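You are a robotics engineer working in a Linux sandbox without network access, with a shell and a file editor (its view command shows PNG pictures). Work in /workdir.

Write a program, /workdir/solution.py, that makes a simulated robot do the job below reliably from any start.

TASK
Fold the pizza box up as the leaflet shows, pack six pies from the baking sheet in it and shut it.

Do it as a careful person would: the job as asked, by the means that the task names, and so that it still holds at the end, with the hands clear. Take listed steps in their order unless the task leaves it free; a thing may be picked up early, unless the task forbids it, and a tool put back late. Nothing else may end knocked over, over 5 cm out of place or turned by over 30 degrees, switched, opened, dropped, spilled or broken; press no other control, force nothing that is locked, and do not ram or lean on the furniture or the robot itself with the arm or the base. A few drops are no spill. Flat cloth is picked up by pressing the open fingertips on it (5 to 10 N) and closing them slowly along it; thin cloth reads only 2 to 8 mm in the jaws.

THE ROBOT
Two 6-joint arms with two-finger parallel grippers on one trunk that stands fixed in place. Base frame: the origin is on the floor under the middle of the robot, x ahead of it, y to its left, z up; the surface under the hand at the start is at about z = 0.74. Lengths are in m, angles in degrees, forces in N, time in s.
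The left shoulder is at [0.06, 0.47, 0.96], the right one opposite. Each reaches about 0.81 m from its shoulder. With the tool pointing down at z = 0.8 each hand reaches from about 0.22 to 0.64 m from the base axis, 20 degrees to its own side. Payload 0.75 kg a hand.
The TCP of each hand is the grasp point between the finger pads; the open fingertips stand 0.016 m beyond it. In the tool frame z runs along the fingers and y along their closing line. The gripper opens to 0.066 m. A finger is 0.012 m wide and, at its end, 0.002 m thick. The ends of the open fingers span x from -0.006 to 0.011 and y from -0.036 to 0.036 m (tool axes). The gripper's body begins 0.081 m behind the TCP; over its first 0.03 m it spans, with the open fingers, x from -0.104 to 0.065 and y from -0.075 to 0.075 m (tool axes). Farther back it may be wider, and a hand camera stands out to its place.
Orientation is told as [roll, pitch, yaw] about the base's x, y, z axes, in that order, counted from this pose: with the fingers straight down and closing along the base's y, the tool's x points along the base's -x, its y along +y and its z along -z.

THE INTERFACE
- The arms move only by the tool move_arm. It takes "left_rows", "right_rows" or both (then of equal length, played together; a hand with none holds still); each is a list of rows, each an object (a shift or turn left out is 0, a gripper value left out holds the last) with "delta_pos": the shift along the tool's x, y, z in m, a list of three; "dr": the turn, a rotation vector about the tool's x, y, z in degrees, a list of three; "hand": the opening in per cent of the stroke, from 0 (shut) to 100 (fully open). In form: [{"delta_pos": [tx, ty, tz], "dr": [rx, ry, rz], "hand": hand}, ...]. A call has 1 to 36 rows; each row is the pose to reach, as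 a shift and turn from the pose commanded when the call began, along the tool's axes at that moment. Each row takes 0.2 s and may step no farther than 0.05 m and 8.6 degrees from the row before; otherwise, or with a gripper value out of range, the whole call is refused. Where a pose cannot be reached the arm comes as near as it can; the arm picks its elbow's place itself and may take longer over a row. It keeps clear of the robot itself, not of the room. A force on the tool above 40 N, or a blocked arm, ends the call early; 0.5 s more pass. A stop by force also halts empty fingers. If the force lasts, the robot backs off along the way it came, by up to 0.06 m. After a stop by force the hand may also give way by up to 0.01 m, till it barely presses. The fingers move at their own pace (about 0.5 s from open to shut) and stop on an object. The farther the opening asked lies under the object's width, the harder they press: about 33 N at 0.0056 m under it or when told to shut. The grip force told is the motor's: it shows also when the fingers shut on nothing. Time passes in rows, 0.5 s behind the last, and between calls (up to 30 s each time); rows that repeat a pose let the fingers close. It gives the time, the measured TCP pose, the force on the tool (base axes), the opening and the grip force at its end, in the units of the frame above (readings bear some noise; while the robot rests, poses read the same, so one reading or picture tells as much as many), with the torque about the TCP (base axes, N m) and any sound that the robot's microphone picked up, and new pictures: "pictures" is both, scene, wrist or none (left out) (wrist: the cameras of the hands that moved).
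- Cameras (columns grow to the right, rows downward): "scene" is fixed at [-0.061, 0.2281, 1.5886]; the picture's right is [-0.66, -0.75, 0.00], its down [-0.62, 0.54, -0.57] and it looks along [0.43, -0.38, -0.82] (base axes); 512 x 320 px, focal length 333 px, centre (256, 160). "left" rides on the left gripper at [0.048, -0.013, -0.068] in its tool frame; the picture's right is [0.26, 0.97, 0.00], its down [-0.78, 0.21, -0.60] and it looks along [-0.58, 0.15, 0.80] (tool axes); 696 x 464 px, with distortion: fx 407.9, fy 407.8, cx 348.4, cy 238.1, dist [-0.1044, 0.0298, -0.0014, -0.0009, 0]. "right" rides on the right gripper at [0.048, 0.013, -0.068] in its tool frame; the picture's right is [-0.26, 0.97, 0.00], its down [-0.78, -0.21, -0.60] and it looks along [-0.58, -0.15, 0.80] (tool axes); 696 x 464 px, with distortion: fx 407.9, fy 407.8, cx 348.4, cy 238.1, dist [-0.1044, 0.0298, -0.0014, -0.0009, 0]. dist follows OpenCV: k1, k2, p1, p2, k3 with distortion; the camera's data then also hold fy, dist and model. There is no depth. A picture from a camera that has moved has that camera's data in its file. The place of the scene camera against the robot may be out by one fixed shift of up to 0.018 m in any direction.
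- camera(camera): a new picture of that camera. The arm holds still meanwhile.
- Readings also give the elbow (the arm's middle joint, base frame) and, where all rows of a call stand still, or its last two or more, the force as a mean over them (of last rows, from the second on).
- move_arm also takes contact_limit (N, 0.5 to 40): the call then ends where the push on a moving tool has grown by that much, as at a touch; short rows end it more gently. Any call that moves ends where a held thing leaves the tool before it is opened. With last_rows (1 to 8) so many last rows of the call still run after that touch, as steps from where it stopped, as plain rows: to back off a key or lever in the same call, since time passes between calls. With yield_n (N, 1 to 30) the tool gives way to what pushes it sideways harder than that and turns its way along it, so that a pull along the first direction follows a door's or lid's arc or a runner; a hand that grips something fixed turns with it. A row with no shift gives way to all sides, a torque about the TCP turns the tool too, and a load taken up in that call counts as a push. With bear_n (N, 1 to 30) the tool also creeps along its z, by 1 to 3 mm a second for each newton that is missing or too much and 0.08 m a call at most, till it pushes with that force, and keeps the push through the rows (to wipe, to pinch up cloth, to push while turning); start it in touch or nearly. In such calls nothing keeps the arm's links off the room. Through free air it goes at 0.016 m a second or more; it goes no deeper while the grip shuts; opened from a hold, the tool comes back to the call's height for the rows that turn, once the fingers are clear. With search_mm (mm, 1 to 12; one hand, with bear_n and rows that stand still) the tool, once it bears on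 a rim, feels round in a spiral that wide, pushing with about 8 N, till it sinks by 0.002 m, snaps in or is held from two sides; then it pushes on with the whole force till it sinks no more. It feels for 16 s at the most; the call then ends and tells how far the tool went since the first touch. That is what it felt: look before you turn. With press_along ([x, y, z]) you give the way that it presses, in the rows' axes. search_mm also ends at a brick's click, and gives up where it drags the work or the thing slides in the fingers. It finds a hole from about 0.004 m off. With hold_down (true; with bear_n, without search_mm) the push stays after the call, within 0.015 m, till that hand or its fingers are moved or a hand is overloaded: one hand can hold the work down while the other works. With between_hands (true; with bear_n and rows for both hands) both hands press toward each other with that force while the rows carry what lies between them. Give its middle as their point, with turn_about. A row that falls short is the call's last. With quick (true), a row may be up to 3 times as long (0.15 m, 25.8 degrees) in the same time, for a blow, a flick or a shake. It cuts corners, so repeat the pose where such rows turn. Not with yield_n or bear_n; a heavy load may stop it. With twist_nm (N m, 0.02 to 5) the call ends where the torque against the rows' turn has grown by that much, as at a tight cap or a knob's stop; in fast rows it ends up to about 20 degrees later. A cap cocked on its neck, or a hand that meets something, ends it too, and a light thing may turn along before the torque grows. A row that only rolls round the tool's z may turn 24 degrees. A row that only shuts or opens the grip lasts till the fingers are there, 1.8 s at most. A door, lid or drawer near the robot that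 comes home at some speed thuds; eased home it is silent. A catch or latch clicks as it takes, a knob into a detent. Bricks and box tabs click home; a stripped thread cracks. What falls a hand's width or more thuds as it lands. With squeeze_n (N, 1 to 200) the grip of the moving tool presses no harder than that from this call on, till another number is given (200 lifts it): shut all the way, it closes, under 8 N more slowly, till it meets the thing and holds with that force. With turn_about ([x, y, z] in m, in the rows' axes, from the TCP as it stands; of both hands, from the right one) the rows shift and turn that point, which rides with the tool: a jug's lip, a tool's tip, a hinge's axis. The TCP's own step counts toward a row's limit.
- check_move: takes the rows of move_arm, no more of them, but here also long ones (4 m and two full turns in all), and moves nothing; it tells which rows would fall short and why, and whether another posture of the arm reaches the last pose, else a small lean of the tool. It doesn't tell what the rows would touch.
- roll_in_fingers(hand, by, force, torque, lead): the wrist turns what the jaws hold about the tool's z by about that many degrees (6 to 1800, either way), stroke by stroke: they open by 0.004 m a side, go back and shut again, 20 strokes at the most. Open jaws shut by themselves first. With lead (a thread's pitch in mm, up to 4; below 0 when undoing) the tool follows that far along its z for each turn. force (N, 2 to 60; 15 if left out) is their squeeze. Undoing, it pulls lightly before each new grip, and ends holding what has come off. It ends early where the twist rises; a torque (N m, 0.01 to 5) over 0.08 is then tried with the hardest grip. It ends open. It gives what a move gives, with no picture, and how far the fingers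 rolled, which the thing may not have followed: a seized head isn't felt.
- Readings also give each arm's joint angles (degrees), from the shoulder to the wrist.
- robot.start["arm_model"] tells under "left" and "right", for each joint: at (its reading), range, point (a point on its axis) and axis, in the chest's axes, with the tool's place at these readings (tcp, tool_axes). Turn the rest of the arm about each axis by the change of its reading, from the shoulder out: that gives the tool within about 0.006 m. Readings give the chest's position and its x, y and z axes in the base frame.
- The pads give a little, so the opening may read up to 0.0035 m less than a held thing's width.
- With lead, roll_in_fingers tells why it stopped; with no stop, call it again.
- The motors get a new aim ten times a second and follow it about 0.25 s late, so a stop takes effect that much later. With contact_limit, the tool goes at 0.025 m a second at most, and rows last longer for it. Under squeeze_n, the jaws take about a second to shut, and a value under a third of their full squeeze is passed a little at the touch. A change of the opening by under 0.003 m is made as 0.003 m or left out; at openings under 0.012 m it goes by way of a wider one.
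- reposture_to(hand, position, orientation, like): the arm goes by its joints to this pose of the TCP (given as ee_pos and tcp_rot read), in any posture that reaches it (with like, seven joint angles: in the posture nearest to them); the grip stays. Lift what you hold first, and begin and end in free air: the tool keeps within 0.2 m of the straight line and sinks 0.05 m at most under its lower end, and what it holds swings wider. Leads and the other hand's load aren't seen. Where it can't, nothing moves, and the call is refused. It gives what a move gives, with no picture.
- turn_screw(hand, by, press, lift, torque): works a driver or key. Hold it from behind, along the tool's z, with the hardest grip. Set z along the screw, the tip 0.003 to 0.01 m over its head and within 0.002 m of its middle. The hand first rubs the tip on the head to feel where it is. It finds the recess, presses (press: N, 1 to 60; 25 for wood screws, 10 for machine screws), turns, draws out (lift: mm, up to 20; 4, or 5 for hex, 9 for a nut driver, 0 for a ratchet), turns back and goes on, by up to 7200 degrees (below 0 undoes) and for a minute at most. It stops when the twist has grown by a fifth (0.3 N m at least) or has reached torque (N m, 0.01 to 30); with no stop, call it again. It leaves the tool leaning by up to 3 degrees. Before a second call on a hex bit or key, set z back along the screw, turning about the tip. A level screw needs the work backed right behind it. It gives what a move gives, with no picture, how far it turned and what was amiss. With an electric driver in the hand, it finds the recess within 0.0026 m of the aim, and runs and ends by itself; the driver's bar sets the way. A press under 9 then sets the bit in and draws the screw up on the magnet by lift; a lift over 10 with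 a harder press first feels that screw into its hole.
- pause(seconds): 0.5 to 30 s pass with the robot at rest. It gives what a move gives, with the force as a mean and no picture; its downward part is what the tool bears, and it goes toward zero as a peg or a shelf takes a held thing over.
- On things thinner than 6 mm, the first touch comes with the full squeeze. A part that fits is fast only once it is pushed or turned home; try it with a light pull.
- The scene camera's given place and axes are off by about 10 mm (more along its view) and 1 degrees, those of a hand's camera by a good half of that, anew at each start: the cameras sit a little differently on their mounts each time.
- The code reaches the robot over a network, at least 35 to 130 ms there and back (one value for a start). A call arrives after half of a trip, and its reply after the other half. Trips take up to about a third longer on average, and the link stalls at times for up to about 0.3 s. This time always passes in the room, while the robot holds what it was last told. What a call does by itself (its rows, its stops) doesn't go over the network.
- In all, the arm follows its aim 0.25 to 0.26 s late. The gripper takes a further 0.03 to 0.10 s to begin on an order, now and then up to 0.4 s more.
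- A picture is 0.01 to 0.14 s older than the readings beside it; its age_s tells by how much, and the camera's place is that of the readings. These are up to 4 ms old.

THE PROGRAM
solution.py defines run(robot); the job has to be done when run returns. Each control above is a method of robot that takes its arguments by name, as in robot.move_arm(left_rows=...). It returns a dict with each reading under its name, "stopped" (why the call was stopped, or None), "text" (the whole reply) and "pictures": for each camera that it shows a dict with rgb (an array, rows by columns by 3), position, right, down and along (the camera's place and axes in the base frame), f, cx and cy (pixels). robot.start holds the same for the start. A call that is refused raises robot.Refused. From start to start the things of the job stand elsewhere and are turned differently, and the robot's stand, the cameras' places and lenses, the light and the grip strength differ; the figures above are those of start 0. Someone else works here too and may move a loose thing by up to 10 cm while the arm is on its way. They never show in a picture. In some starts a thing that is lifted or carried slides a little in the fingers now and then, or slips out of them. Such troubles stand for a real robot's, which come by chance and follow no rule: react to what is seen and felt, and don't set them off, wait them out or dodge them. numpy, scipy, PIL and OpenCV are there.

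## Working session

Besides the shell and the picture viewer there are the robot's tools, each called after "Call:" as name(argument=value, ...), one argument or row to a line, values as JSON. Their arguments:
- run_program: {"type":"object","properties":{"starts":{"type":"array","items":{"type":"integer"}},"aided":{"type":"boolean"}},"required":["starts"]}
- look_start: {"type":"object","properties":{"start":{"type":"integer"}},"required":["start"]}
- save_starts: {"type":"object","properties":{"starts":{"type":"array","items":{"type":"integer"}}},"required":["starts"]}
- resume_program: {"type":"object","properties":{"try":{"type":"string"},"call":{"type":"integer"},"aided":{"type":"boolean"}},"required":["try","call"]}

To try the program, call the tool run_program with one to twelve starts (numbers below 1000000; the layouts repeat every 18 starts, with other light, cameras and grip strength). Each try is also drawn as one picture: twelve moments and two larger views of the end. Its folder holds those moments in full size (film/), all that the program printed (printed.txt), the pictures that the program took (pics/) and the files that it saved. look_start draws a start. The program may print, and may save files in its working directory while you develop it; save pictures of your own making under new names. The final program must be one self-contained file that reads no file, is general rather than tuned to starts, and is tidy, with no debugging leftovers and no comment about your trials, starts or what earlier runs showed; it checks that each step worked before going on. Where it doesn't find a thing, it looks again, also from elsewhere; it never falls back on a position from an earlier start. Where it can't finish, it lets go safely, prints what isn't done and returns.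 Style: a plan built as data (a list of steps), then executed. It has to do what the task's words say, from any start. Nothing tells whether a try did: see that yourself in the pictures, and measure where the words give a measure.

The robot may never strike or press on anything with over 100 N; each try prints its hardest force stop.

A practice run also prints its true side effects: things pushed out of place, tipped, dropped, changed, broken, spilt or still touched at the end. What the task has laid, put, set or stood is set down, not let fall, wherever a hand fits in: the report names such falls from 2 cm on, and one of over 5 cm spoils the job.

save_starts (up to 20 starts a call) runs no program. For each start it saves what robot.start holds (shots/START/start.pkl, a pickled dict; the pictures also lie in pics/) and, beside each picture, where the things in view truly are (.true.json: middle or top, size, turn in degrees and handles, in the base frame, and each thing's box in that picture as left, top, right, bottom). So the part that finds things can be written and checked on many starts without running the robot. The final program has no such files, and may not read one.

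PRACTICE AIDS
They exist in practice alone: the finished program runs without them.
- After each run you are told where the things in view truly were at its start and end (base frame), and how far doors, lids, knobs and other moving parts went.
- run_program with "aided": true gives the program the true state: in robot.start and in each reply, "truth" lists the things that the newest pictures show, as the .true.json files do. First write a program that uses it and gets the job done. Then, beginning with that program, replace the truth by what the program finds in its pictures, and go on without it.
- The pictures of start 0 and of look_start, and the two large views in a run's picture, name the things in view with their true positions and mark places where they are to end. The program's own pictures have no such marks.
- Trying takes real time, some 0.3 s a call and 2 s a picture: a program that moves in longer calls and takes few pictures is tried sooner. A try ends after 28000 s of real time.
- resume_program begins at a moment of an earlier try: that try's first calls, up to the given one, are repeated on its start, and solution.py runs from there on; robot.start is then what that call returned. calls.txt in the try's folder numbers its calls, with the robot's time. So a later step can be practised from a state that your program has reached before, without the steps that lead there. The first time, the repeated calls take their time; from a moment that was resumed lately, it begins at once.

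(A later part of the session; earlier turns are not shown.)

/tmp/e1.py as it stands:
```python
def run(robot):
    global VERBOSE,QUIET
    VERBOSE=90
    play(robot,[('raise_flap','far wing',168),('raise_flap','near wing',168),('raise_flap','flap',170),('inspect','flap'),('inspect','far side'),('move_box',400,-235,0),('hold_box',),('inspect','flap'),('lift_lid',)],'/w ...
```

```bash
cd /workdir; cat src/b_box.py
```

```text
# ------------------------------------------------------------------ the box
# Box frame: on the table under the middle of the base, x to the far side, y to the front.

def mirrored(half):
    return half + [(-x, y) for x, y in half[::-1]]


def box_panels():
    """name: (parent, way outward, distance of the crease, outline in the flat blank)"""
    panels = {
        'base': (None, Y, 0, mirrored([(101.6, 106.6), (101.6, -106.6)])),
        'front': ('base', Y, 106.6, mirrored([(102, 157.7), (102, 106.6)])),
        'top': ('front', Y, 157.7, mirrored([(98, 164.6), (98, 157.7)])),
        'lip': ('top', Y, 164.6, mirrored([(95, 212), (98, 164.6)])),
        'back': ('base', -Y, 106.6, mirrored([(102, -106.6), (102, -157.3)])),
        'lid': ('back', -Y, 157.3, mirrored([(97, -157.3), (97, -360.2)])),
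        'flap': ('lid', -Y, 360.2, mirrored([(92, -360.2), (81, -402.5)]))}
    side = [(101.6, 103.3), (152.5, 103.3), (152.5, -103.3), (101.6, -103.3)]
    ear = [(104.5, 161), (141.5, 161), (150.8, 141), (150.8, 103.3), (104.5, 103.3)]
    wing = [(97, -164), (115, -174), (129, -190), (140.5, -211), (140.5, -337.5), (97, -352.5)]
    for name, s in (('far', 1), ('near', -1)):
        panels[name + ' side'] = ('base', s * X, 101.6, np.array(side) * [s, 1])
        panels[name + ' front ear'] = (name + ' side', Y, 103.3, np.array(ear) * [s, 1])
        panels[name + ' back ear'] = (name + ' side', -Y, 103.3, np.array(ear) * [s, -1])
        panels[name + ' wing'] = ('lid', s * X, 97, np.array(wing) * [s, 1])
    return panels


class Panel:
    """A stiff piece of the card, with points along its cut edges and along its crease."""

    def __init__(self, parent, out, at, outline):
        self.parent, self.out, self.at, self.axis = parent, out, at, np.cross(out, Z)
        corners = np.c_[outline, np.zeros(len(outline))]
        self.corners, self.length = corners, (corners @ out).max() - at
        ends = np.roll(corners, -1, 0)
        self.normals = unit(np.cross(ends - corners, Z))
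        self.normals *= np.sign(((corners - corners.mean(0)) * self.normals).sum(1))[:, None]
        crease = (corners @ self.axis)[abs(corners @ out - at) < .1] if parent else [0]
        self.middle = out * at + self.axis * np.mean(crease)
        spots = np.arange(min(crease) + 8, max(crease) - 7, 11)[:, None] * self.axis + out * at
        self.marks = spots + 1.5 * Z if self.length > 10 else []
        rim = [(a + (b - a) * t, n) for a, b, n in zip(corners, ends, self.normals)
               for t in np.linspace(0, 1, int(norm(b - a) / 7) + 1)[1:-1]]
        self.rim, self.outward = np.array(rim).transpose(1, 0, 2)

    def holds(self, points, margin=0.):
        return ((points @ self.normals.T - (self.corners * self.normals).sum(1)) < margin).all(-1)


PANELS = {name: Panel(*data) for name, data in box_panels().items()}
PANELS['base'].marks = np.array([(s * x, 99.8, .5) for s in (1, -1) for x in range(43, 70, 6)])     # the slots
RIM, BACKED, MARK, FOLD = range(4)      # a cut edge against the room, one against card, a dark line, an inner corner
PLACE = ['x', 'y', 'z', 'roll', 'pitch', 'yaw']
for _name, _panel in PANELS.items():
    _joined = np.any([other.holds(_panel.rim + .5 * _panel.outward) for other in PANELS.values()], 0)
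    _panel.rim, _panel.outward = _panel.rim[~_joined], _panel.outward[~_joined]


def flat_box(x, y, yaw, z=740.):
    return dict(dict.fromkeys(PLACE + list(PANELS)[1:], 0.), x=x, y=y, z=z, yaw=yaw)


def box_pose(box):
    return pose(rot(Z, box['yaw']) @ rot(Y, box['pitch']) @ rot(X, box['roll']), (box['x'], box['y'], box['z']))


def frames(box):
    """For each panel the map from the flat blank (z from the card's middle) to the room."""
    result = {'base': box_pose(box) @ shift(z=1.5)}
    for name, panel in PANELS.items():
        if panel.parent:
            R, point = rot(panel.axis, box[name]), panel.out * panel.at
            result[name] = result[panel.parent] @ pose(R, point - R @ point)
    return result


# ------------------------------------------------------------------ seeing

def sample(image, pixels, order=1, outside=0.):
    return map_coordinates(image, [pixels[..., 1], pixels[..., 0]], order=order, cval=outside)


def finger_corners(width, height):
    """Corners of the two fingers, so far above their tips, in the hand's frame."""
    xs, ys = (-5 - .338 * height, 4.9 + .208 * height), (.09 * height, 1.9 + .426 * height)
    return np.array([[(x, s * (width / 2 + y), -height) for x in xs for y in ys] for s in (1, -1)])


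def clipped(polygon, near=25.):
    """What lies in front of the camera of a polygon in its frame."""
    if polygon[:, 2].min() > near:
        return polygon
    result = []
    for a, b in zip(polygon, np.roll(polygon, -1, 0)):
        if a[2] > near:
            result.append(a)
        if (a[2] > near) != (b[2] > near):
            result.append(a + (b - a) * (near - a[2]) / (b[2] - a[2]))
    return np.array(result)


class View:
    """A hand camera's picture without distortion, sorted into card, pie, background and hidden."""

    def __init__(self, arm, shot):
        self.arm, self.q, self.width = arm, arm.q.copy(), arm.width
        self.K = np.array([[shot['f'], 0, shot['cx']], [0, shot.get('fy', shot['f']), shot['cy']], [0, 0, 1.]])
        rgb = cv2.undistort(shot['rgb'], self.K, np.array(shot.get('dist', np.zeros(5)), float))
        self.rgb = rgb.astype(np.float32)
        self.grey = self.rgb.mean(2)
        soft = cv2.GaussianBlur(self.rgb, (0, 0), 1.)
        bright = soft.max(2)
        grain = cv2.blur(abs(self.grey - cv2.GaussianBlur(self.grey, (0, 0), 3)), (15, 15))
        table = ((grain > .03 * (cv2.blur(self.grey, (15, 15)) + 30)) & (bright > 60)
                 & (soft[..., 0] - soft[..., 2] < .2 * (soft[..., 0] + soft[..., 2] + 20)))
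        if table.mean() > .08:
            arm.white = np.median(soft[table], 0) / np.median(soft[table], 0).mean()
        R, G, B = np.moveaxis(soft / arm.white, 2, 0).astype(np.float32)
        self.brown = np.minimum(G - B, .75 * (R - B))
        tint = self.brown / (G + B + 20)
        self.pie = cv2.morphologyEx(((tint > .36) & (R > G)).astype(np.uint8), cv2.MORPH_OPEN, np.ones((5, 5)))
        self.card = (tint > .085) & (R > G) & (bright > 35)
        level = np.median(bright[self.card]) if self.card.sum() > 100 else 150
        dark = ((bright < .42 * level) & (tint < .085)).astype(np.uint8)
        hidden = cv2.morphologyEx(dark, cv2.MORPH_OPEN, np.ones((15, 15))) | self.pie
        for finger in np.concatenate([finger_corners(self.width, h) for h in (0, 55)], 1):
            outline = cv2.convexHull(self.pixels(carry(inv(arm.mount), finger)).astype(np.int32))
            cv2.fillConvexPoly(hidden, outline, 1)
        self.hidden = cv2.dilate(hidden, np.ones((9, 9)))
        votes = np.where(self.hidden, 0, np.where(self.card, 1., -1.)).astype(np.float32)
        self.votes = cv2.resize(votes, None, fx=.25, fy=.25, interpolation=cv2.INTER_AREA)
        self.locate()

    def locate(self):
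        self.pose = self.arm.forward(self.q + self.arm.offsets) @ self.arm.mount
        self.back = inv(self.pose)

    def pixels(self, points):
        return (points / np.maximum(points[..., 2:], 1)) @ self.K[:2].T

    def project(self, points):
        return self.pixels(carry(self.back, points))

    def onto(self, pixels, height):
        """Where the rays through pixels meet the level plane at that height."""
        rays = np.c_[pixels, np.ones(len(pixels))] @ (self.pose[:3, :3] @ inv(self.K)).T
        return self.pose[:3, 3] + rays * (height - self.pose[2, 3]) / np.minimum(rays[:, 2:], -1e-3)

    def overlap(self, box):
        """How well the box's silhouette covers the card in the picture: 1 at best."""
        mask = np.zeros(self.votes.shape, np.uint8)
        for name, F in frames(box).items():
            polygon = clipped(carry(self.back @ F, PANELS[name].corners))
            if len(polygon):
                cv2.fillConvexPoly(mask, np.round(self.pixels(polygon) * 4 - 6).astype(np.int32), 1, shift=4)
        return self.votes[mask > 0].sum() / (self.votes.clip(0).sum() + 1)

    def edges(self, box):
        """The box's lines in view: their panels, points in the blank, pixels, normals and kinds."""
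        F, eye, parts = frames(box), self.pose[:3, 3], []
        for name, panel in PANELS.items():
            spot = carry(inv(F[name]), eye)
            face = np.sign(spot[2]) * np.where(((spot - panel.rim) * panel.outward).sum(1, keepdims=True) > 0, -1.5, 1.5)
            parts.append((name, panel.rim + face * Z, panel.outward, panel.outward * 3 + 2 * face * Z, RIM))
            if spot[2] > 0 and len(panel.marks):
                across = np.tile(panel.out, (len(panel.marks), 1))
                if name == 'base' or abs(box[name]) < 20 and name != 'lip':
                    parts.append((name, panel.marks, across, across, MARK))
                elif 20 <= box[name] < 110 and spot[2] > 50 and carry(inv(F[panel.parent]), eye)[2] > 50:
                    parts.append((name, panel.marks + (across + .7 * Z) * box[name] / 65, across, across, FOLD))
        names, kinds = (np.concatenate([[part[k]] * len(part[1]) for part in parts]) for k in (0, 4))
        flat = np.vstack([part[1] for part in parts])
        points = np.vstack([carry(F[part[0]], part[1]) for part in parts])
        ways = np.vstack([np.cross(part[2], Z) @ F[part[0]][:3, :3].T for part in parts])
        across = unit(np.cross(ways, points - eye))
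        across *= np.sign((np.vstack([part[3] @ F[part[0]][:3, :3].T for part in parts]) * across).sum(1))[:, None]
        seen = carry(self.back, points)[:, 2] > 40
        for name, panel in PANELS.items():
            start, end = carry(inv(F[name]), eye), carry(inv(F[name]), points + 2.5 * across)
            t = start[2] / np.where(start[2] == end[:, 2], 1e-9, start[2] - end[:, 2])
            hit = (t > 0) & panel.holds(start + (end - start) * t[:, None], 1.) & (names != name)
            seen &= ~(hit & (t < 1))
            kinds[hit & (kinds == RIM)] = BACKED
        pixels = self.project(points)
        normals = unit(self.project(points + ways) - pixels)[:, ::-1] * [1, -1]
        normals *= np.sign(((self.project(points + across) - pixels) * normals).sum(1, keepdims=True))
        seen &= sample(self.hidden, pixels, 0, 1) == 0
        return names[seen], flat[seen], pixels[seen], normals[seen], kinds[seen]

    def matches(self, box, reach):
        """Pair the box's lines with lines in the picture within so many pixels of them."""
        names, flat, pixels, normals, kinds = self.edges(box)
        steps = np.arange(-reach - 4, reach + 4.1, .5)
        spots = (pixels[:, None, None] + steps[:, None, None] * normals[:, None, None]
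                 + np.arange(-3, 4, 2)[:, None] * (normals[:, ::-1] * [1, -1])[:, None, None])
        free = sample(self.hidden, spots[:, :, 1], 0, 1) == 0
        brown, grey = sample(self.brown, spots).mean(2), np.log(sample(self.grey, spots).mean(2) + 10)
        fall = -gaussian_filter1d(brown, 2.5, axis=1, order=1) / (brown.max(1, keepdims=True, initial=0) + 8)
        ridge = gaussian_filter1d(grey, 4, axis=1, order=2)
        step = abs(gaussian_filter1d(grey, 3, axis=1, order=1))
        signal = np.select([kinds[:, None] == kind for kind in (RIM, MARK, FOLD)], [fall / .03, ridge / .0012, step / .012])
        signal = np.where(minimum_filter1d(free, 13, axis=1), signal, 0)
        rows, best = np.arange(len(pixels)), signal[:, 7:-7].argmax(1) + 7
        before, peak, after = (signal[rows, best + k] for k in (-1, 0, 1))
        sought = (kinds != BACKED) & free[:, len(steps) // 2 - 8:len(steps) // 2 + 9].all(1)
        found = sought & (peak > 1) & (peak >= before) & (peak >= after) & (np.minimum(before, after) > 0)
        off = steps[best] + .25 * (before - after) / np.minimum(before + after - 2 * peak, -1e-9)
        return names[found], flat[found], (pixels + off[:, None] * normals)[found], normals[found], sought.sum()


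def climb(views, box, spread, fine=.06):
    """Shift and bend the box, within about spread, till its silhouette covers the card best."""
    def score(b):
        return sum(view.overlap(b) for view in views) - 2e-4 * sum(((b[k] - box[k]) / s) ** 2 for k, s in spread.items())
    best, top, step = box, score(box), 1.
    while step > fine:
        before = top
        for key, size in spread.items():
            for sign in (1, -1):
                trial = dict(best, **{key: best[key] + sign * step * size})
                value = score(trial)
                if value > top:
                    best, top = trial, value
                    break
        step *= 1 if top > before + 1e-4 else .5
    return best


def fit(views, box, prior, spread, reaches=(12, 6, 3, 3)):
    """Lay the box's edges on those in the pictures. Gives the box, the share that fits and the covariance."""
    keys, sizes = list(spread), np.array(list(spread.values()))
    middle = np.array([prior[k] for k in keys])
    for reach in reaches:
        pairs = [view.matches(box, reach) for view in views]

        def misses(values):
            F, result = frames(dict(box, **dict(zip(keys, values)))), []
            for view, (names, flat, pixels, normals, _) in zip(views, pairs):
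                points = flat.copy()
                for name in set(names):
                    points[names == name] = carry(F[name], flat[names == name])
                result.append(((view.project(points) - pixels) * normals).sum(1))
            return np.concatenate(result)

        def residuals(values):
            scale = max(reach / 4, .8)
            far = misses(values) / scale
            return np.r_[np.sign(far) * np.sqrt(np.log1p(far ** 2)) * .7, (values - middle) / sizes]

        result = least_squares(residuals, [box[k] for k in keys], x_scale=sizes, max_nfev=12)
        box = dict(box, **dict(zip(keys, result.x)))
    share = (abs(misses(result.x)) < 1.8).sum() / (sum(pair[4] for pair in pairs) + 5)
    return box, share, inv(result.jac.T @ result.jac)


def search(view, box, xs, ys, yaws):
    """The places on a grid where the box covers the card best."""
    trials = [dict(box, x=x, y=y, yaw=yaw) for x in xs for y in ys for yaw in yaws]
    return sorted(trials, key=view.overlap)[:-4:-1]
```

```bash
cd /workdir; cat src/d_job.py
```

```text
# ------------------------------------------------------------------ the job

ON_TABLE = dict(z=1.5, roll=.3, pitch=.3)
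CREASES = {     # where a flap is pinched along its crease, and the way the camera looks meanwhile
    'far side': (60, Y), 'near side': (70, Y), 'lip': (0, X), 'top': (0, X), 'front': (0, X), 'flap': (0, X), 'far wing': (0, -Y), 'near wing': (0, -Y)}

ROLL = [    # the inner fingertip out from the front crease and its height, the opening, the push, and how far the box slides
    (6, 70, 60, 1, 2), (-32, 56, 60, 2, 32), (-32, 52, 60, 6, 32), (-32, 42, 56, 10, 30), (-37, 27, 46, 6, 28),
    (-32, 17, 35, 3, 28), (-25, 11, 27, 2, 28)]


SWEEPS = {      # the resting fingertip's place; the jaws' bearing and opening going in and coming back; the ear's angle after it
    'in': ((88.5, 86), [(47, 66), (30, 52), (0, 34), (-43, 20), (-43, 8)], [(-43, 50)], 72),
    'square': ((45, 66), [(26, 66), (14, 48), (14, 36), (30, 22), (46, 20)], [(30, 24), (16, 46)], 90)}

LIFT = [    # angles of the back wall, the lid and its flap, and how long they are held
    (30, 0, 85, 0), (60, 0, 75, 0), (90, 6, 58, 10), (50, 20, 70, 0), (30, 68, 58, 8), (26, 24, 95, 0), (22, 20, 114, 1)]


def astride(C, sign, inset, height, lean, width=STROKE):
    """The hand with one fingertip so far short of C's origin, and the other one out along C's x."""
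    return C @ shift(-inset, 0, height) @ turn(Y, -lean) @ shift(width / 2) @ turn(Z, 90 * sign) @ DOWN


class Job:
    def __init__(self, robot):
        self.robot, self.left, self.right = robot, Arm(robot, 'left'), Arm(robot, 'right')
        self.box = self.table = None
        self.slips = dict.fromkeys(CREASES, 0)

    # -------------------------------------------------------------- looking

    def survey(self):
        """Find the blank, and with it how the arms and their cameras truly stand."""
        self.left.swing(PARK['left'])
        for _ in range(3):
            series = []
            for arm in (self.right, self.left):
                series.append([])
                for place in SURVEY[arm.side]:
                    arm.swing(hand_at(*place))
                    series[-1].append(View(arm, arm.shoot()))
                arm.swing(PARK[arm.side])
            self.box = calibrate(series)
            if self.box:
                self.table = self.box['z']
                return
        raise Trouble('the blank was not found')

    def locate(self, views, hinges):
        """Fit the box to the pictures, starting from what is known. Gives the share of its lines that fit, and the box."""
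        known = dict(self.box, z=self.table, roll=0, pitch=0)
        hinges = {**{name: 8 for name in list(PANELS)[1:] if abs(known[name]) > 8}, **hinges}
        spread, results = dict(x=10, y=10, yaw=3, **hinges), []
        rough = climb(views, known, spread)
        for start in [rough] + [climb(views, dict(rough, x=rough['x'] + x, y=rough['y'] + y), dict(spread, x=1, y=1))
                                for x, y in ((0, 8), (0, -8), (8, 0), (-8, 0))]:
            box, share, _ = fit(views, start, start, dict(spread, **ON_TABLE))
            results.append((share + 2 * np.mean([view.overlap(box) for view in views]), share, box))
        _, share, box = max(results, key=lambda result: result[0])
        return share, dict(box, **{name: max(box[name], 0.) for name in hinges if 'ear' not in name})

    def look(self, arm, T, hinges={}):
        """Bring the box's place and its angles up to date with a picture from T."""
        arm.swing(T)
        view = View(arm, arm.shoot())
        share, self.box = self.locate([view], hinges)
        report(self, view, self.box, share, hinges)     # DEV

    def level(self):
        return box_pose(dict(self.box, z=self.table, roll=0, pitch=0))

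    def overview(self, end, hinges={}):
        """Look along the box toward its front (end 1) or its back (-1)."""
        self.look(self.right, self.level() @ hand_at(0, -20 * end, 165, 90 * end), hinges)

    def crease(self, name, along=0.):
        """A frame on the table under a crease of a panel lying flat: x points out over the flap."""
        panel = PANELS[name]
        F = frames(dict(self.box, z=self.table, roll=0, pitch=0))[panel.parent]
        out = F[:3, :3] @ panel.out
        return shift(*carry(F, panel.middle + along * panel.axis - 1.5 * Z)) @ turn(Z, np.degrees(np.arctan2(out[1], out[0])))

    def edge(self, name):
        """How far out and how high the end of a flap stands from its crease."""
        if name == 'front':
            return self.profile(name, 'top', 1.5) + [1.5, -1.5]
        end = 'lip' if name == 'top' else name
        return self.profile(name, end, PANELS[end].length, 0) - [0, 1.5]

    def profile(self, crease, name, along, face=-1.5, **angles):
        """How far out from a crease and how high a point of a panel is, so far along its outer face."""
        panel, F = PANELS[name], frames(dict(self.box, z=self.table, roll=0, pitch=0, **angles))[name]
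        return carry(inv(self.crease(crease)) @ F, panel.middle + panel.out * along + face * Z)[[0, 2]]

    # -------------------------------------------------------------- folding with one hand

    def over(self, name, height, lean=0., inset=7., width=STROKE):
        """The right hand open above a flap, one fingertip inside the crease; and which finger that is."""
        along, way = CREASES[name]
        C = self.crease(name, along)
        sign = np.sign(C[:3, 1] @ box_pose(self.box)[:3, :3] @ way)
        return astride(C, sign, inset, height, lean, width), sign

    def inspect(self, name, spread=4):
        self.look(self.right, self.over(name, 125)[0], {name: spread})

    def bent(self, name, angle, held=False):
        """Note that a crease has been bent that far: it keeps about six tenths of it."""
        self.box[name] = max(self.box[name], .6 * angle - 9 * (not held))

    def pry(self, name):
        """Hold the card down inside the crease, pinch the flap's end lightly, and roll the hand over the fingertip."""
        arm, C, sign = self.right, self.crease(name), self.over(name, 0)[1]
        (out, high), axis, inward, start = self.edge(name), C[:3, 1], -C[:3, 0], self.box[name]
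        lean, roll = -1.7 if high < 6 else 0, min(52, 86 - start)
        squeeze, give = {'top': (5.5, 8), 'front': (15, 0)}.get(name, (13, -6))     # a hard pinch breaks the top's other crease
        squeeze += min(self.slips[name], 2)
        clear = max(out + 4, self.profile(name, 'lip', 47)[0] - 3 if name == 'front' else 0)
        inset = min(12, STROKE - clear)
        width, shut = inset + clear, inset + out - 18
        arm.travel([self.over(name, height, lean, inset - aside, width)[0]
                    for height, aside in ((110, 5), (60, 5), (22, 2))], width)
        arm.settle(self.over(name, 6, lean, inset, width)[0], width, step=8, within=1.5)
        arm.press(23, 3 * inward)
        arm.bear(23, [(shift(*(clear - out) / 2 * min(t, 1) * inward), shut) for t in 2 * ramp(8)], 3 * inward, squeeze_n=5.5)
        show(self, name, 'close')     # DEV
        if high < 6:        # down to the table, where the outer fingertip has the whole edge to hold
            dip = np.degrees(((arm.finger(-sign) - arm.finger(sign))[2] + 3.3) / arm.width)
            arm.bear(23, [(about(arm.finger(sign), axis, max(dip, 0)), None)] * 3, 3 * inward, squeeze_n=4)
        marks = [mark for mark in (0, 3, 6, 9, 12, 15, 19, 24, 30, 37, 44) if mark < roll - 3] + [roll]
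        for before, after in zip(marks, marks[1:]):
            steps = [(about(arm.finger(sign), axis, (before - after) * t), None) for t in ramp(2 + (after > 24))]
            limit = squeeze + 1.5 - 11.5 * np.sin(np.radians(before)) if before else 8.5     # leaning adds to the pinch
            if not arm.bear(23, steps, 4 * inward, squeeze_n=max(min(squeeze, limit), 5.5)):
                break
            if VERBOSE > 100: show(self, name, 'r')     # DEV
            if arm.width < shut + 2 and start < 12:
                self.slips[name] += 1
                break
            self.bent(name, start + after - give)
        else:
            arm.read(self.robot.pause(seconds=10))
            self.bent(name, start + roll - give, True)
        show(self, name, 'roll')     # DEV
        self.let_go(C, sign)
        show(self, name, 'free')     # DEV

    def let_go(self, C, sign):
        """Open the jaws and right the hand while the flap springs back, then leave inward and upward."""
        arm = self.right
        lean = np.degrees(np.arcsin(arm.pose[:3, 2] @ C[:3, 0]))
        arm.bear(10, [(shift(*-2 * sign * arm.pose[:3, 1]), arm.width + 3.5)] * 4, squeeze_n=200)
        arm.pivot(10, sign, C[:3, 1], max(lean - 12, 0), min(arm.width + 26, STROKE))
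        arm.ease([(shift(*(10 * Z - 3 * C[:3, 0]) * t), None) for t in ramp(3)])
        arm.rise(100)

    def overbend(self, name, goal):
        """Hold the card down well inside the crease, and push the flap over with the other finger. True at the goal."""
        arm, C, sign = self.right, self.crease(name), self.over(name, 0)[1]
        out, lean = self.edge(name)[0], 42
        inset = min(STROKE - out - 5, norm(self.edge(name)) * (1.06 if goal > 165 else .86))
        width = min(inset + out + 8, STROKE)
        angle = min(goal, 221 - np.degrees(np.arccos(inset / norm(self.edge(name)) / 2 ** .5)))     # till its end nears that finger
        arm.travel([self.over(name, height, 0, inset, width)[0] for height in (100, 60, 22)], width)
        arm.settle(self.over(name, 6, 2, inset, width)[0], width, step=8)
        arm.press(17)
        show(self, name, 'press')     # DEV
        arm.pivot(17, sign, -C[:3, 1], 10, inset + 6)
        arm.pivot(17, sign, -C[:3, 1], lean - 12)
        show(self, name, 'lean')     # DEV
        for _ in range(4):
            out, _, high = carry(inv(C), arm.finger(-sign)) - 1.5 * Z
            slant = np.radians(180 - angle - 9 * (name == 'top'))
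            gap = (out * np.sin(slant) + high * np.cos(slant) - 1.5) / np.sin(slant + np.radians(lean))
            if gap < 1.5 or arm.width < 9:
                break
            arm.pivot(17, sign, Z, 0, max(arm.width - np.clip(gap, 3.2, 13), 6))
            show(self, name, 'over')     # DEV
        arm.read(self.robot.pause(seconds=12))
        self.bent(name, angle, True)
        arm.pivot(17, sign, Z, 0, inset + 12)
        arm.pivot(17, sign, C[:3, 1], lean - 8)
        show(self, name, 'back')     # DEV
        arm.ease([(shift(z=8 * t), None) for t in ramp(3)])
        arm.rise(90)
        return angle > goal - 6

    def raise_flap(self, name, angle):
        """Bend a flap up from flat and on to that angle, from which it springs back."""
        for _ in range(7):
            self.inspect(name)
            if angle < 100 and self.box[name] > .6 * angle - 4:
                return
            if angle < 100 or self.box[name] < 41:
                self.pry(name)
            elif self.overbend(name, angle):
                return
        raise Trouble(f'the {name} does not stay up')

    def gripping(self, name, point, lift=0., way=Y):
        """The right hand coming down on a standing panel, its fingertips at a point of it."""
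        F = frames(self.box)[name]
        across = F[:3, 2]
        down = unit(across * across[2] - Z)
        T = pose(np.c_[np.cross(across, down), across, down], carry(F, point) - lift * down)
        return T if T[:3, 0] @ way < 0 else T @ turn(Z, 180)

    def square(self, name):
        """Set a side upright between the fingers."""
        arm, spot = self.right, np.array([120 * np.sign(PANELS[name].middle[0]), 40, 0])
        out, self.box[name] = self.crease(name)[:3, 0], 94
        arm.swing(shift(*8 * out) @ self.gripping(name, spot, 90))
        arm.travel([shift(*8 * out) @ self.gripping(name, spot, lift) for lift in (70, 0)], 40)
        arm.travel([self.gripping(name, spot)] * 4, 0, squeeze_n=200)
        show(self, name, 'square')     # DEV
        arm.nudge([(shift(), 24)] * 3)
        arm.rise(70)
        self.box[name] = 88
        show(self, name, 'free')     # DEV

    def move_box(self, x, y, yaw):
        """Take the box by its far side and set it square at that place."""
        arm = self.right
        for _ in range(3):
            if np.hypot(self.box['x'] - x, self.box['y'] - y) < 10 and abs(self.box['yaw'] - yaw) < 3:
                return
            spot = (128, -40, 0)
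            arm.swing(self.gripping('far side', spot, 90))
            arm.travel([self.gripping('far side', spot, lift) for lift in (60, 0)], 44)
            arm.nudge([(shift(), 0)] * 4, squeeze_n=200)
            goal = dict(self.box, x=x, y=y, yaw=yaw)
            motion = box_pose(goal) @ inv(box_pose(self.box))
            arm.travel([motion @ arm.pose], step=15, angle=3)
            self.box = goal
            arm.nudge([(shift(), 30)] * 3)
            arm.rise(70)
            self.inspect('far side')
        raise Trouble('the box does not move to its place')

    def fold_ear(self, name, sweep):
        """Hold the base down with one fingertip, and sweep the ear in with the other finger."""
        arm, (x, y), path, back, due = self.right, *SWEEPS[sweep]
        sx, sy = np.sign(PANELS[name].middle[:2])
        self.overview(sy)
        for _ in range(3):
            C = self.level() @ shift(x * sx - 1.5, y * sy) @ turn(Z, 90 * sy - path[0][0] * sx * sy)
            arm.travel([astride(C, -sy, 0, height, 4) for height in (110, 55, 22)], STROKE)
            arm.settle(astride(C, -sy, 0, 6, 4), STROKE, step=8)
            arm.press(19)
            show(self, name, 'press')     # DEV
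            for (before, _), (after, width) in zip(path + back, path[1:] + back):
                arm.pivot(19, -sy, sx * sy * Z, before - after, width)
                show(self, name, 'turn')     # DEV
                if (after, width) == path[-1]:
                    arm.read(self.robot.pause(seconds=10))
            inward = self.level()[:3, :3] @ [-sx * max(x - 68, 0), -3 * sy, 0]     # clear of the side, which would cling
            arm.ease([(shift(z=12 * t), None) for t in ramp(3)] + [(shift(*12 * Z + inward * t), None) for t in ramp(3)])
            arm.rise(100)
            self.box[name] = due
            self.overview(sy, {name: 8})
            if self.box[name] > due - 15:
                return
        raise Trouble(f'the {name} does not stay in')

    def roll_over(self):
        """Draw the wall upright by its inner wall, press that over the ears, and pinch both till the tabs click."""
        arm, C, sign = self.right, self.crease('front'), self.over('front', 0)[1]

        def stop(out, high, width, force, slide):
            return astride(C, sign, slide - out, high, 0, width), width, -force * Z

        out, high = self.profile('front', 'lip', 30)
        before = np.array([out + 4, high + 8, 60, 0, 0])
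        arm.travel([stop(*before + [8, 40, 0, 0, 0])[0]], 60)
        arm.settle(stop(*before)[0])
        for after in np.array(ROLL):
            arm.follow([stop(*before + (after - before) * t) for t in ramp(8)], step=5, squeeze_n=200)
            show(self, 'front', 'roll')     # DEV
            before = after
        arm.nudge([(shift(), 0)] * 5)
        show(self, 'front', 'shut')     # DEV

    # -------------------------------------------------------------- the lid

    def hold_box(self):
        """The left hand takes the near side, so that the box stays down."""
        arm, B = self.left, self.level()
        for tilt in range(46, 60, 3):
            T = B @ hand_at(-101.6, 52, 39, -90, -tilt)
            q = arm.posture(T)
            if q is not None and q[2] > 36:
                break
        arm.swing(shift(z=70) @ T @ shift(z=-40))
        arm.travel([shift(z=20) @ T @ shift(z=-40)], 40)
        arm.settle(T, 40, step=12)
        arm.travel([T] * 4, 0, squeeze_n=200)
        arm.press(17)
        print('   hold', tilt, carry(inv(B), arm.pose[:3, 3]), arm.width, arm.force)     # DEV

    def free_box(self):
        arm = self.left
        arm.bear(3, [STILL] * 5)
        back = -arm.pose[:3, 2]
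        arm.ease([(shift(), 30)] * 3 + [(shift(*(back * 60 + Z * 40) * t), None) for t in ramp(4)])
        arm.rise(60)
        arm.swing(PARK['left'])

    def lift_lid(self):
        """Lift the lid by its flap, and bend first the back wall's crease and then the lid's."""
        arm = self.right
        self.box['flap'] = 92
        spot = (45, -372, 0)
        above, T = (self.gripping('flap', spot, lift, X) for lift in (80, 0))
        arm.swing(above)
        arm.travel([above], 44)
        arm.settle(T, 44)
        arm.travel([T] * 6, 0, squeeze_n=14)
        held, before = inv(frames(self.box)['flap']) @ shift(*-2 * self.level()[:3, 1]) @ T, np.array([0, 0, 92.])
        for *angles, wait in LIFT:
            arm.travel([frames(dict(self.box, **dict(zip(('back', 'lid', 'flap'), before + (angles - before) * t))))['flap'] @ held
                        for t in ramp(10)], step=12, angle=3)
            if wait:
                arm.read(self.robot.pause(seconds=wait))
            before = np.array(angles)
            lidshow(self, angles)     # DEV
        arm.travel([arm.goal] * 3, 24, squeeze_n=200)
        arm.travel([shift(z=50) @ arm.goal @ shift(z=-75)], step=10)
        arm.rise(60)
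        self.box.update(back=19, lid=25, flap=100)
        lidshow(self, 'free')     # DEV

    def push_lid(self, angles, start=False):
        """Swing the lid with the shut fingers, which keep to a spot on its outside."""
        arm, poses = self.right, []
        for back, lid, along in angles:
            F = frames(dict(self.box, back=back, lid=lid))['lid']
            lean = np.clip(100 - back - lid, 0, 50)
            hand = turn(Z, self.box['yaw']) @ turn(X, lean) @ DOWN
            under = np.sin(np.radians(max(113 - back - lid - lean, 0))) * (203 - along)
            poses.append(shift(*carry(F, [0, -157.3 - along, -3 - under])) @ hand)
        if start:
            arm.nudge([(shift(), 0)] * 3)
            arm.swing(poses[0] @ shift(z=-90))
        arm.travel(poses, 0, step=10)
        lidshow(self, angles[-1])     # DEV

    def on_lid(self, back, lid, x, along, swing):
        """The open hand with one fingertip on the lid's outside, swung about it so far toward the near wing."""
        F, lean = frames(dict(self.box, back=back, lid=lid))['lid'], np.clip(132 - back - lid, 4, 50)
        under = np.sin(np.radians(max(105 - back - lid - lean, 0))) * (203 - along)
        hand = self.level()[:3, :3] @ rot(X, lean) @ rot(-Y, .35 * swing) @ rot(Z, 90 - swing) @ DOWN[:3, :3]
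        return pose(hand, carry(F, [x, -157.3 - along, -4 - under])) @ shift(y=STROKE / 2)

    def swing_lid(self, stops, start=False):
        arm = self.right
        if start:
            arm.swing(self.on_lid(*stops[0]) @ shift(z=-90))
        else:
            stops = [self.last] + stops
        dense = [before + (np.array(after) - before) * t for before, after in zip(stops, stops[1:]) for t in ramp(6)]
        arm.follow([(self.on_lid(*stop), STROKE, None) for stop in stops[:1] + dense], step=10, angle=4, squeeze_n=200)
        self.last = stops[-1]
        lidshow(self, stops[-1])     # DEV
```

```bash
cd /workdir; cat src/c_cal.py src/z_dev.py build.sh exp/e1.py; cat dev/lib.py dev/fake.py; ls dev
```

```text
# ------------------------------------------------------------------ calibration

PARK = {'left': hand_at(300, 330, 980), 'right': hand_at(300, -620, 980)}
SURVEY = {'right': [(320, -330, 1050, 90, 30, -20), (280, -545, 970, 100, -10, -30), (360, -585, 950, 105, -10, -20),
                    (370, -150, 1020, -20, 30, 5), (340, -130, 1010, -20, -10, -20), (300, -130, 975, -85, 15, 25),
                    (315, -130, 940, -90, -5, 20)],
          'left': [(345, 20, 1000, -125, 20, 25), (335, 150, 905, -95, -10, 25), (275, -45, 960, -95, 5, 30),
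                   (395, 140, 935, -75, 0, -35), (340, 85, 905, -50, -30, -35), (355, 50, 1060, 0, 30, -35)]}
LOOSE = dict(x=25, y=25, z=12, roll=2.5, pitch=2.5, yaw=4)


def finger_lines(width):
    """Points on the edges that outline the fingers for their camera, and a second point along each edge."""
    points = [(start + (end - start) * t, start + (end - start) * (t + .01))
              for low, high in zip(finger_corners(width, 0), finger_corners(width, 26))
              for start, end, ts in ((low[0], high[0], np.linspace(.08, 1, 10)), (low[3], high[3], np.linspace(.08, .7, 8)),
                                     (low[0], low[2], np.linspace(.2, 1, 6)))
              for t in ts]
    return np.array(points).transpose(1, 0, 2)


def finger_misses(view, mount, pixels, normals):
    return ((view.pixels(carry(inv(mount), finger_lines(view.width)[0])) - pixels) * normals).sum(1)


def find_fingers(views):
    """Set the camera's mount by the fingers' outline, and give that outline: pixels and normals."""
    view, arm = views[0], views[0].arm
    grey = np.mean([v.grey for v in views], 0)
    points, ahead = finger_lines(view.width)
    inside = np.repeat([[-3.5, s * (view.width / 2 + 3), -12] for s in (1, -1)], len(points) // 2, 0)

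    def outline(mount):
        pixels, further, inner = (view.pixels(carry(inv(mount), p)) for p in (points, ahead, inside))
        normals = unit(further - pixels)[:, ::-1] * [1, -1]
        return pixels, normals * np.sign(((pixels - inner) * normals).sum(1))[:, None]

    grid = np.stack(np.meshgrid(np.arange(-16., 17), np.arange(-16., 17), np.arange(-21, 22, 1.5)), -1).reshape(-1, 3)
    pixels, normals = view.pixels(carry(inv(arm.mount), points) - grid[:, None]), outline(arm.mount)[1]
    soft = np.log(cv2.GaussianBlur(grey, (0, 0), 2) + 20)
    contrast = np.minimum(sample(soft, pixels + 4 * normals, 0) - sample(soft, pixels - 4 * normals, 0), .6)
    given, change = arm.mount, np.r_[0, 0, 0, grid[contrast.mean(1).argmax()]]
    for reach in (12, 6, 3):
        pixels, normals = outline(given @ twist(change))
        steps = np.arange(-reach - 3, reach + 3.1, .25)
        profile = sample(cv2.GaussianBlur(grey, (0, 0), .7), pixels[:, None] + steps[:, None] * normals[:, None]) + 30
        rise = gaussian_filter1d(profile, 4, axis=1, order=1) / gaussian_filter1d(profile, 16, axis=1) ** .5
        pixels = pixels + steps[12 + rise[:, 12:-12].argmax(1), None] * normals
        change = least_squares(lambda c: np.r_[finger_misses(view, given @ twist(c), pixels, normals),
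                                               c / [1, 1, 1, 15, 15, 15]], change, loss='soft_l1').x
    arm.mount = given @ twist(change)
    return pixels, normals


def calibrate(series):
    """Find the joints' offsets and the cameras' mounts from pictures of the flat blank. Gives the blank, or None."""
    arms, sights = [views[0].arm for views in series], []
    outlines = [find_fingers(views) for views in series]
    box = flat_box(380, -280, 0)
    grid = np.arange(-160, 161, 32), np.arange(-224, 225, 32), np.arange(-40, 41, 8)
    for view in sum(series, []):
        view.locate()
        starts = search(view, box, box['x'] + grid[0], box['y'] + grid[1], box['yaw'] + grid[2])
        rough = max((climb([view], start, LOOSE) for start in starts), key=view.overlap)
        seen, share, doubt = fit([view], rough, rough, LOOSE)
        if share > .55:
            lever = np.eye(6)
            lever[:3, 3:] = np.cross(np.eye(3), box_pose(seen)[:3, 3] - carry(view.pose, 250 * Z)).T * np.radians(1)
            doubt = doubt + lever @ np.diag([1.2] * 3 + [.25] * 3) ** 2 @ lever.T
            sights.append((view, box_pose(seen), inv(np.linalg.cholesky(doubt))))
            box = flat_box(seen['x'], seen['y'], seen['yaw'])
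            grid = np.arange(-48, 49, 24), np.arange(-48, 49, 24), np.arange(-8, 9, 8)

    def unpack(values):
        return ({arm: (values[12 * i:12 * i + 6], arm.mount @ twist(values[12 * i + 6:12 * i + 12]))
                 for i, arm in enumerate(arms)}, flat_box(*values[-4:]))

    def misses(values):
        settings, blank = unpack(values)
        for view, seen, weight in sights:
            offsets, mount = settings[view.arm]
            due = view.pose @ inv(view.arm.forward(view.q + offsets) @ mount) @ box_pose(blank)
            yield weight @ np.r_[due[:3, 3] - seen[:3, 3], rotvec(due @ inv(seen))]

    def residuals(values):
        settings = unpack(values)[0]
        fingers = [finger_misses(views[0], settings[views[0].arm][1], *outline) / 2
                   for views, outline in zip(series, outlines)]
        prior = values[:-4] / np.tile([3] * 6 + [.6] * 3 + [3] * 3, len(arms))
        return np.concatenate([*misses(values), *fingers, prior, [(values[-1] - 740) / 8]])

    values = least_squares(residuals, np.r_[np.zeros(12 * len(arms)), box['x'], box['y'], box['yaw'], 740],
                           loss='soft_l1', f_scale=1.5).x
    good = [sight[0].arm for sight, miss in zip(sights, misses(values)) if norm(miss) < 6]
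    print('calibration', np.array([norm(miss) for miss in misses(values)]), values)     # DEV
    if any(good.count(views[0].arm) < len(views) - 2 for views in series):
        return None
    settings, box = unpack(values)
    for arm in arms:
        arm.offsets, arm.mount = settings[arm]
    return box


# ---- development only
import pickle, time
np.set_printoptions(suppress=True,linewidth=200,precision=1)
NAMES={'left side':'far side','right side':'near side','left front ear':'far front ear','right front ear':'near front ear','left back ear':'far back ear','right back ear':'near back ear','front wall':'front','wall top':'top','inner wall':'lip','back wall':'back','lid':'lid','lid flap':'flap','left lid wing':'far wing','right lid wing':'near wing'}
def truth(r):
    o={}
    for t in r.get('truth',[]):
        if t['name']=='pizza box': o.update(x=t['centre'][0]*1000,y=t['centre'][1]*1000,z=t['centre'][2]*1000-1.5,yaw=t['yaw']%360-180,tilt=t['tilt'])
        elif 'now' in t: o[NAMES[t['name'][10:]]]=t['now']
    return o
SHOTS=[]
_shoot=Arm.shoot
def _logged(s,*a):
    shot=_shoot(s,*a)
    pickle.dump(dict(reply=s.reply,side=s.side,offsets=s.offsets,mount=s.mount,white=s.white,box=dict(JOB[0].box) if JOB and JOB[0].box else None),open('shot%03d.pkl'%len(SHOTS),'wb'));SHOTS.append(0)
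    return shot
Arm.shoot=_logged
JOB=[];VERBOSE=0;QUIET=0;WATCH=[]
def report(job,view,box,share,hinges):
    t=truth(view.arm.reply)
    d=np.array([box[k]-t[k] for k in('x','y','z','yaw')]) if 'x' in t else ''
    if not QUIET or share<.5: print(f" look{len(SHOTS)-1} sh{share:.2f} ov{view.overlap(box):.2f} at {box['x']:.0f},{box['y']:.0f},{box['yaw']:.0f} err{d}",*[f"{k}={box[k]:.0f}/{t.get(k)}" for k in hinges])
def show(job,name,tag,A=None):
    A=A or job.right;t=truth(A.reply);b=dict(job.box,**{k:t[k] for k in('x','y','yaw') if k in t})
    keep=job.box;job.box=b;C=job.crease(name);job.box=keep
    T=inv(C)@A.pose;a,o=sorted((carry(inv(C),A.finger(s)) for s in(1,-1)),key=lambda p:p[0])
    print(f"   {tag} in {a[0]:.0f},{a[2]:.1f} out {o[0]:.0f},{o[2]:.1f} l{np.degrees(np.arctan2(T[0,2],-T[2,2])):.0f} F{A.force[0]:.0f},{A.force[1]:.0f},{A.force[2]:.0f} w{A.width:.0f} g{A.grip:.0f} d{b['x']-keep['x']:.0f},{b['y']-keep['y']:.0f},{t.get('yaw',0)-keep['yaw']:.0f} {'t%.0f '%t['tilt'] if t.get('tilt') else ''}a{t.get(name)}",*[f"{k}={t.get(k)}" for k in WATCH],(A.reply['stopped'] or '')[30:60])
class Counted:
    def __init__(s,robot,n): s.robot,s.n,s.start,s.Refused=robot,n,robot.start,robot.Refused
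    def __getattr__(s,k):
        def f(**a):
            s.n+=1;r=getattr(s.robot,k)(**a)
            known=('t:','left_','right_','chest','stops so far','left joints allow','right joints allow')
            notes=[l for l in r['text'].split('\n') if l and not l.startswith(known)]
            with open('log.pkl','ab') as o: pickle.dump(dict(n=s.n,call=k,args=a,notes=notes,reply={k:v for k,v in r.items() if k not in('pictures',)},cmd={A.side:A.command for A in (JOB[0].left,JOB[0].right)} if JOB else None),o)
            if notes and VERBOSE and notes!=['taken']: print('   #',s.n,' | '.join(notes)[:VERBOSE])
            return r
        return f
def play(robot,plan,state=None):
    d=pickle.load(open(state,'rb')) if state else {'n':0}
    if state:
        robot.start.setdefault('arm_model',d['start']['arm_model']);robot.start['pictures']=d['start']['pictures']
    R=Counted(robot,d['n']);job=Job(R);JOB.append(job)
    if state:
        job.__dict__.update(d['job'])
        for A in (job.left,job.right): A.__dict__.update(d[A.side])
    for step,*args in plan:
        print('==',step if isinstance(step,str) else step.__name__,*args,'@',R.n)
        f=getattr(job,step) if isinstance(step,str) else lambda *a:step(job,*a)
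        try: f(*args)
        except Trouble as e: print('TROUBLE',e);break
        pickle.dump(dict(n=R.n,start=d.get('start',robot.start),job={k:v for k,v in job.__dict__.items() if k not in('robot','left','right')},
            **{A.side:{k:v for k,v in A.__dict__.items() if k!='robot'} for A in(job.left,job.right)}),open(f'state{R.n}.pkl','wb'))
    print('== end @',R.n)
def watch(job,*a): WATCH[:]=a

def known(job,*names):
    """take the box from the truth"""
    job.right.shoot(job.right.width);t=truth(job.right.reply)
    job.box.update({k:t[k] for k in ('yaw',)+names if k in t},x=t['x']+1.5,y=t['y']+3)
    print('   known',{k:round(v) for k,v in t.items()})
def lidshow(job,tag,A=None):
    A=A or job.right;t=truth(job.robot.camera(camera='scene'));t.update(truth(A.reply))
    print('  ',tag,'tip',carry(inv(job.level()),A.pose[:3,3]).round(),'F',A.force.round(),f'w{A.width:.0f}',*[f'{k}={t[k]:.0f}' for k in('x','y','yaw','tilt','back','lid','flap','far wing','near wing') if k in t],(A.reply['stopped'] or '')[30:60])
#!/bin/sh
# build.sh [experiment.py] : solution.py with the development helpers
cd /workdir; cat src/[a-y]_*.py src/z_dev.py "$@" > solution.py; python3 -c "import ast;ast.parse(open('solution.py').read())"
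def tau(job,tag):
    A=job.right;r=job.robot.camera(camera='scene');t={e['name']:e for e in r['truth']}
    l=t.get('pizza box lid');print('   ',tag,'lid',l['now'],'tau',round(180-np.degrees(np.arcsin((l['centre'][2]-.7922)/.1015)),1),'tip',carry(inv(job.level()),A.pose[:3,3]).round(),A.force.round())
def press(job,x,y,f,drag,hold):
    A=job.right;B=job.level()
    A.nudge([(shift(),0)]*3);A.swing(B@hand_at(x,y,130,0));A.travel([B@hand_at(x,y,100,0)],0);A.travel([B@hand_at(x,y,58,0)],0,step=5);tau(job,'down')
    A.press(f);tau(job,'press')
    if drag: A.bear(f,[(shift(y=drag*t),None) for t in ramp(5)]);tau(job,'drag')
    if hold: job.robot.pause(seconds=hold)
    A.ease([(shift(z=12*t),None) for t in ramp(12)]);tau(job,'eased')
    A.rise(70);tau(job,'up')
def run(robot):
    global VERBOSE,QUIET
    VERBOSE=60
    play(robot,[(known,),(press,0,70,6,0,0),(press,0,70,10,0,15),(press,-70,70,10,-3,0),(press,0,-80,12,0,0)],'/workdir/runs/071_start0/state759.pkl')
import pickle,sys,glob,time,json
for f in sorted(glob.glob('/workdir/src/[a-y]_*.py')): exec(compile(open(f).read(),f,'exec'))
np.set_printoptions(suppress=True,linewidth=200,precision=1)
class Fake:
    def __init__(s,start): s.start=start
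def draw(v,box,reach=3,scale=1):
    im=v.rgb.astype(np.uint8).copy();im[v.hidden>0]=(im[v.hidden>0]*.6+[0,30,60]).astype(np.uint8)
    im=cv2.resize(im,None,fx=scale,fy=scale,interpolation=cv2.INTER_AREA)
    n,f,p,nn,b=v.edges(box)
    for u,k in zip(p,b): cv2.circle(im,tuple(np.round(u*scale).astype(int).tolist()),1,[(0,0,255),(0,255,0),(255,0,255),(255,255,0)][int(k)],-1)
    for u in v.matches(box,reach)[2]: im[int(round(u[1]*scale))%im.shape[0],int(round(u[0]*scale))%im.shape[1]]=(255,255,255)
    return im
def sheet(ims,name,cols=3):
    ims=list(ims)+[ims[0]*0]*(-len(ims)%cols)
    cv2.imwrite('/workdir/pics/'+name,np.vstack([np.hstack(ims[i:i+cols]) for i in range(0,len(ims),cols)])[...,::-1])
BP=np.load('/workdir/dev/boxposes.npy')*[1000,1000,1]
exec(open('/workdir/src/z_dev.py').read().split('SHOTS=')[0])
def load(run,idx=None,calibrated=True):
    st=int(run.split('start')[1])%18;r=Fake(pickle.load(open(f'/workdir/shots/{st}/start.pkl','rb')));arms={s:Arm(r,s) for s in('right','left')};V=[]
    fs=sorted(glob.glob(f'/workdir/runs/{run}/shot*.pkl'))
    for f in (fs if idx is None else [fs[i] for i in idx]):
        d=pickle.load(open(f,'rb'));A=arms[d['side']];A.offsets,A.mount,A.white=d['offsets'],d['mount'],d['white'];A.read(d['reply'])
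        v=View(A,d['reply']['pictures'][d['side']]);v.truth=truth(d['reply']);v.box=d['box'];V.append(v)
    return V
# kinematic stand-in: checks the code paths and the reach, with stored pictures
from lib import *
import sys
exec(open('/workdir/solution.py').read())
import os;os.makedirs('/tmp/fk',exist_ok=True);os.chdir('/tmp/fk')
class Robot:
    class Refused(Exception): pass
    def __init__(s):
        s.start=pickle.load(open('/workdir/shots/0/start.pkl','rb'));s.A={k:Arm(s,k) for k in('left','right')};s.r=dict(s.start,truth=[]);s.low=[]
    def put(s,side,T,w=None):
        A=s.A[side];q=A.inverse(T@TIP,A.q)
        if apart(A.forward(q),T@TIP)[0]>1 or (q<A.range[:,0]).any() or (q>A.range[:,1]).any() or q[2]<15: print('!! reach',side,T[:3,3],q)
        if abs(q-A.q).max()>25 and w!='j': print('!! jump',side,A.q,q)
        A.q=q;s.r=dict(s.r);s.r[side+'_ee_pos']=T[:3,3]/1000;s.r[side+'_tcp_rot']=Rot.from_matrix((T@DOWN)[:3,:3]).as_euler('xyz',degrees=True);s.r[side+'_joint angles']=np.insert(q,2,0)
        if w is not None and w!='j': s.r[side+'_gripper_width']=max(w*.00066,.002)
    def move_arm(s,**a):
        for side in s.A:
            rows=a.get(side+'_rows',[]);assert len(rows)<=36;T=s.A[side].forward(s.A[side].q)@inv(TIP);P=np.eye(4)
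            for r in rows:
                D=twist(np.r_[r['dr'],np.array(r['delta_pos'])*1000]);f,t=apart(P,D);assert f<50 and t<8.6,(f,t);P=D;s.put(side,T@D,r.get('hand'))
        return s.r
    def reposture_to(s,hand,position,orientation,like):
        s.A[hand].q=np.array(like)[JOINTS];s.put(hand,pose(Rot.from_euler('xyz',orientation,degrees=True).as_matrix(),np.array(position)*1000)@DOWN,'j');return s.r
    def pause(s,seconds): return s.r
    def camera(s,camera): return s.r
def survey(s): s.box=flat_box(368,-277,-2);s.table=740
def look(s,arm,T,hinges={}): arm.swing(T)
Robot.text=''
Job.survey=survey;Job.look=look;show=show if len(sys.argv)>1 else lambda *a:0
if __name__=='__main__': run(Robot())
L0.pkl
base0.py
base1.py
base2.py
boxposes.npy
cal0.pkl
cal2.pkl
cal7.pkl
design.py
fake.py
fing.py
fing2.py
flat.py
geo.py
hy.py
hy2.py
kin.py
lag.py
lay.py
lib.py
log.py
outl.py
sweep.py
t1.py
t2.py
t3.py
t4.py
t5.py
t6.py
top.py
tr.py
vis0.py
vt.py
```

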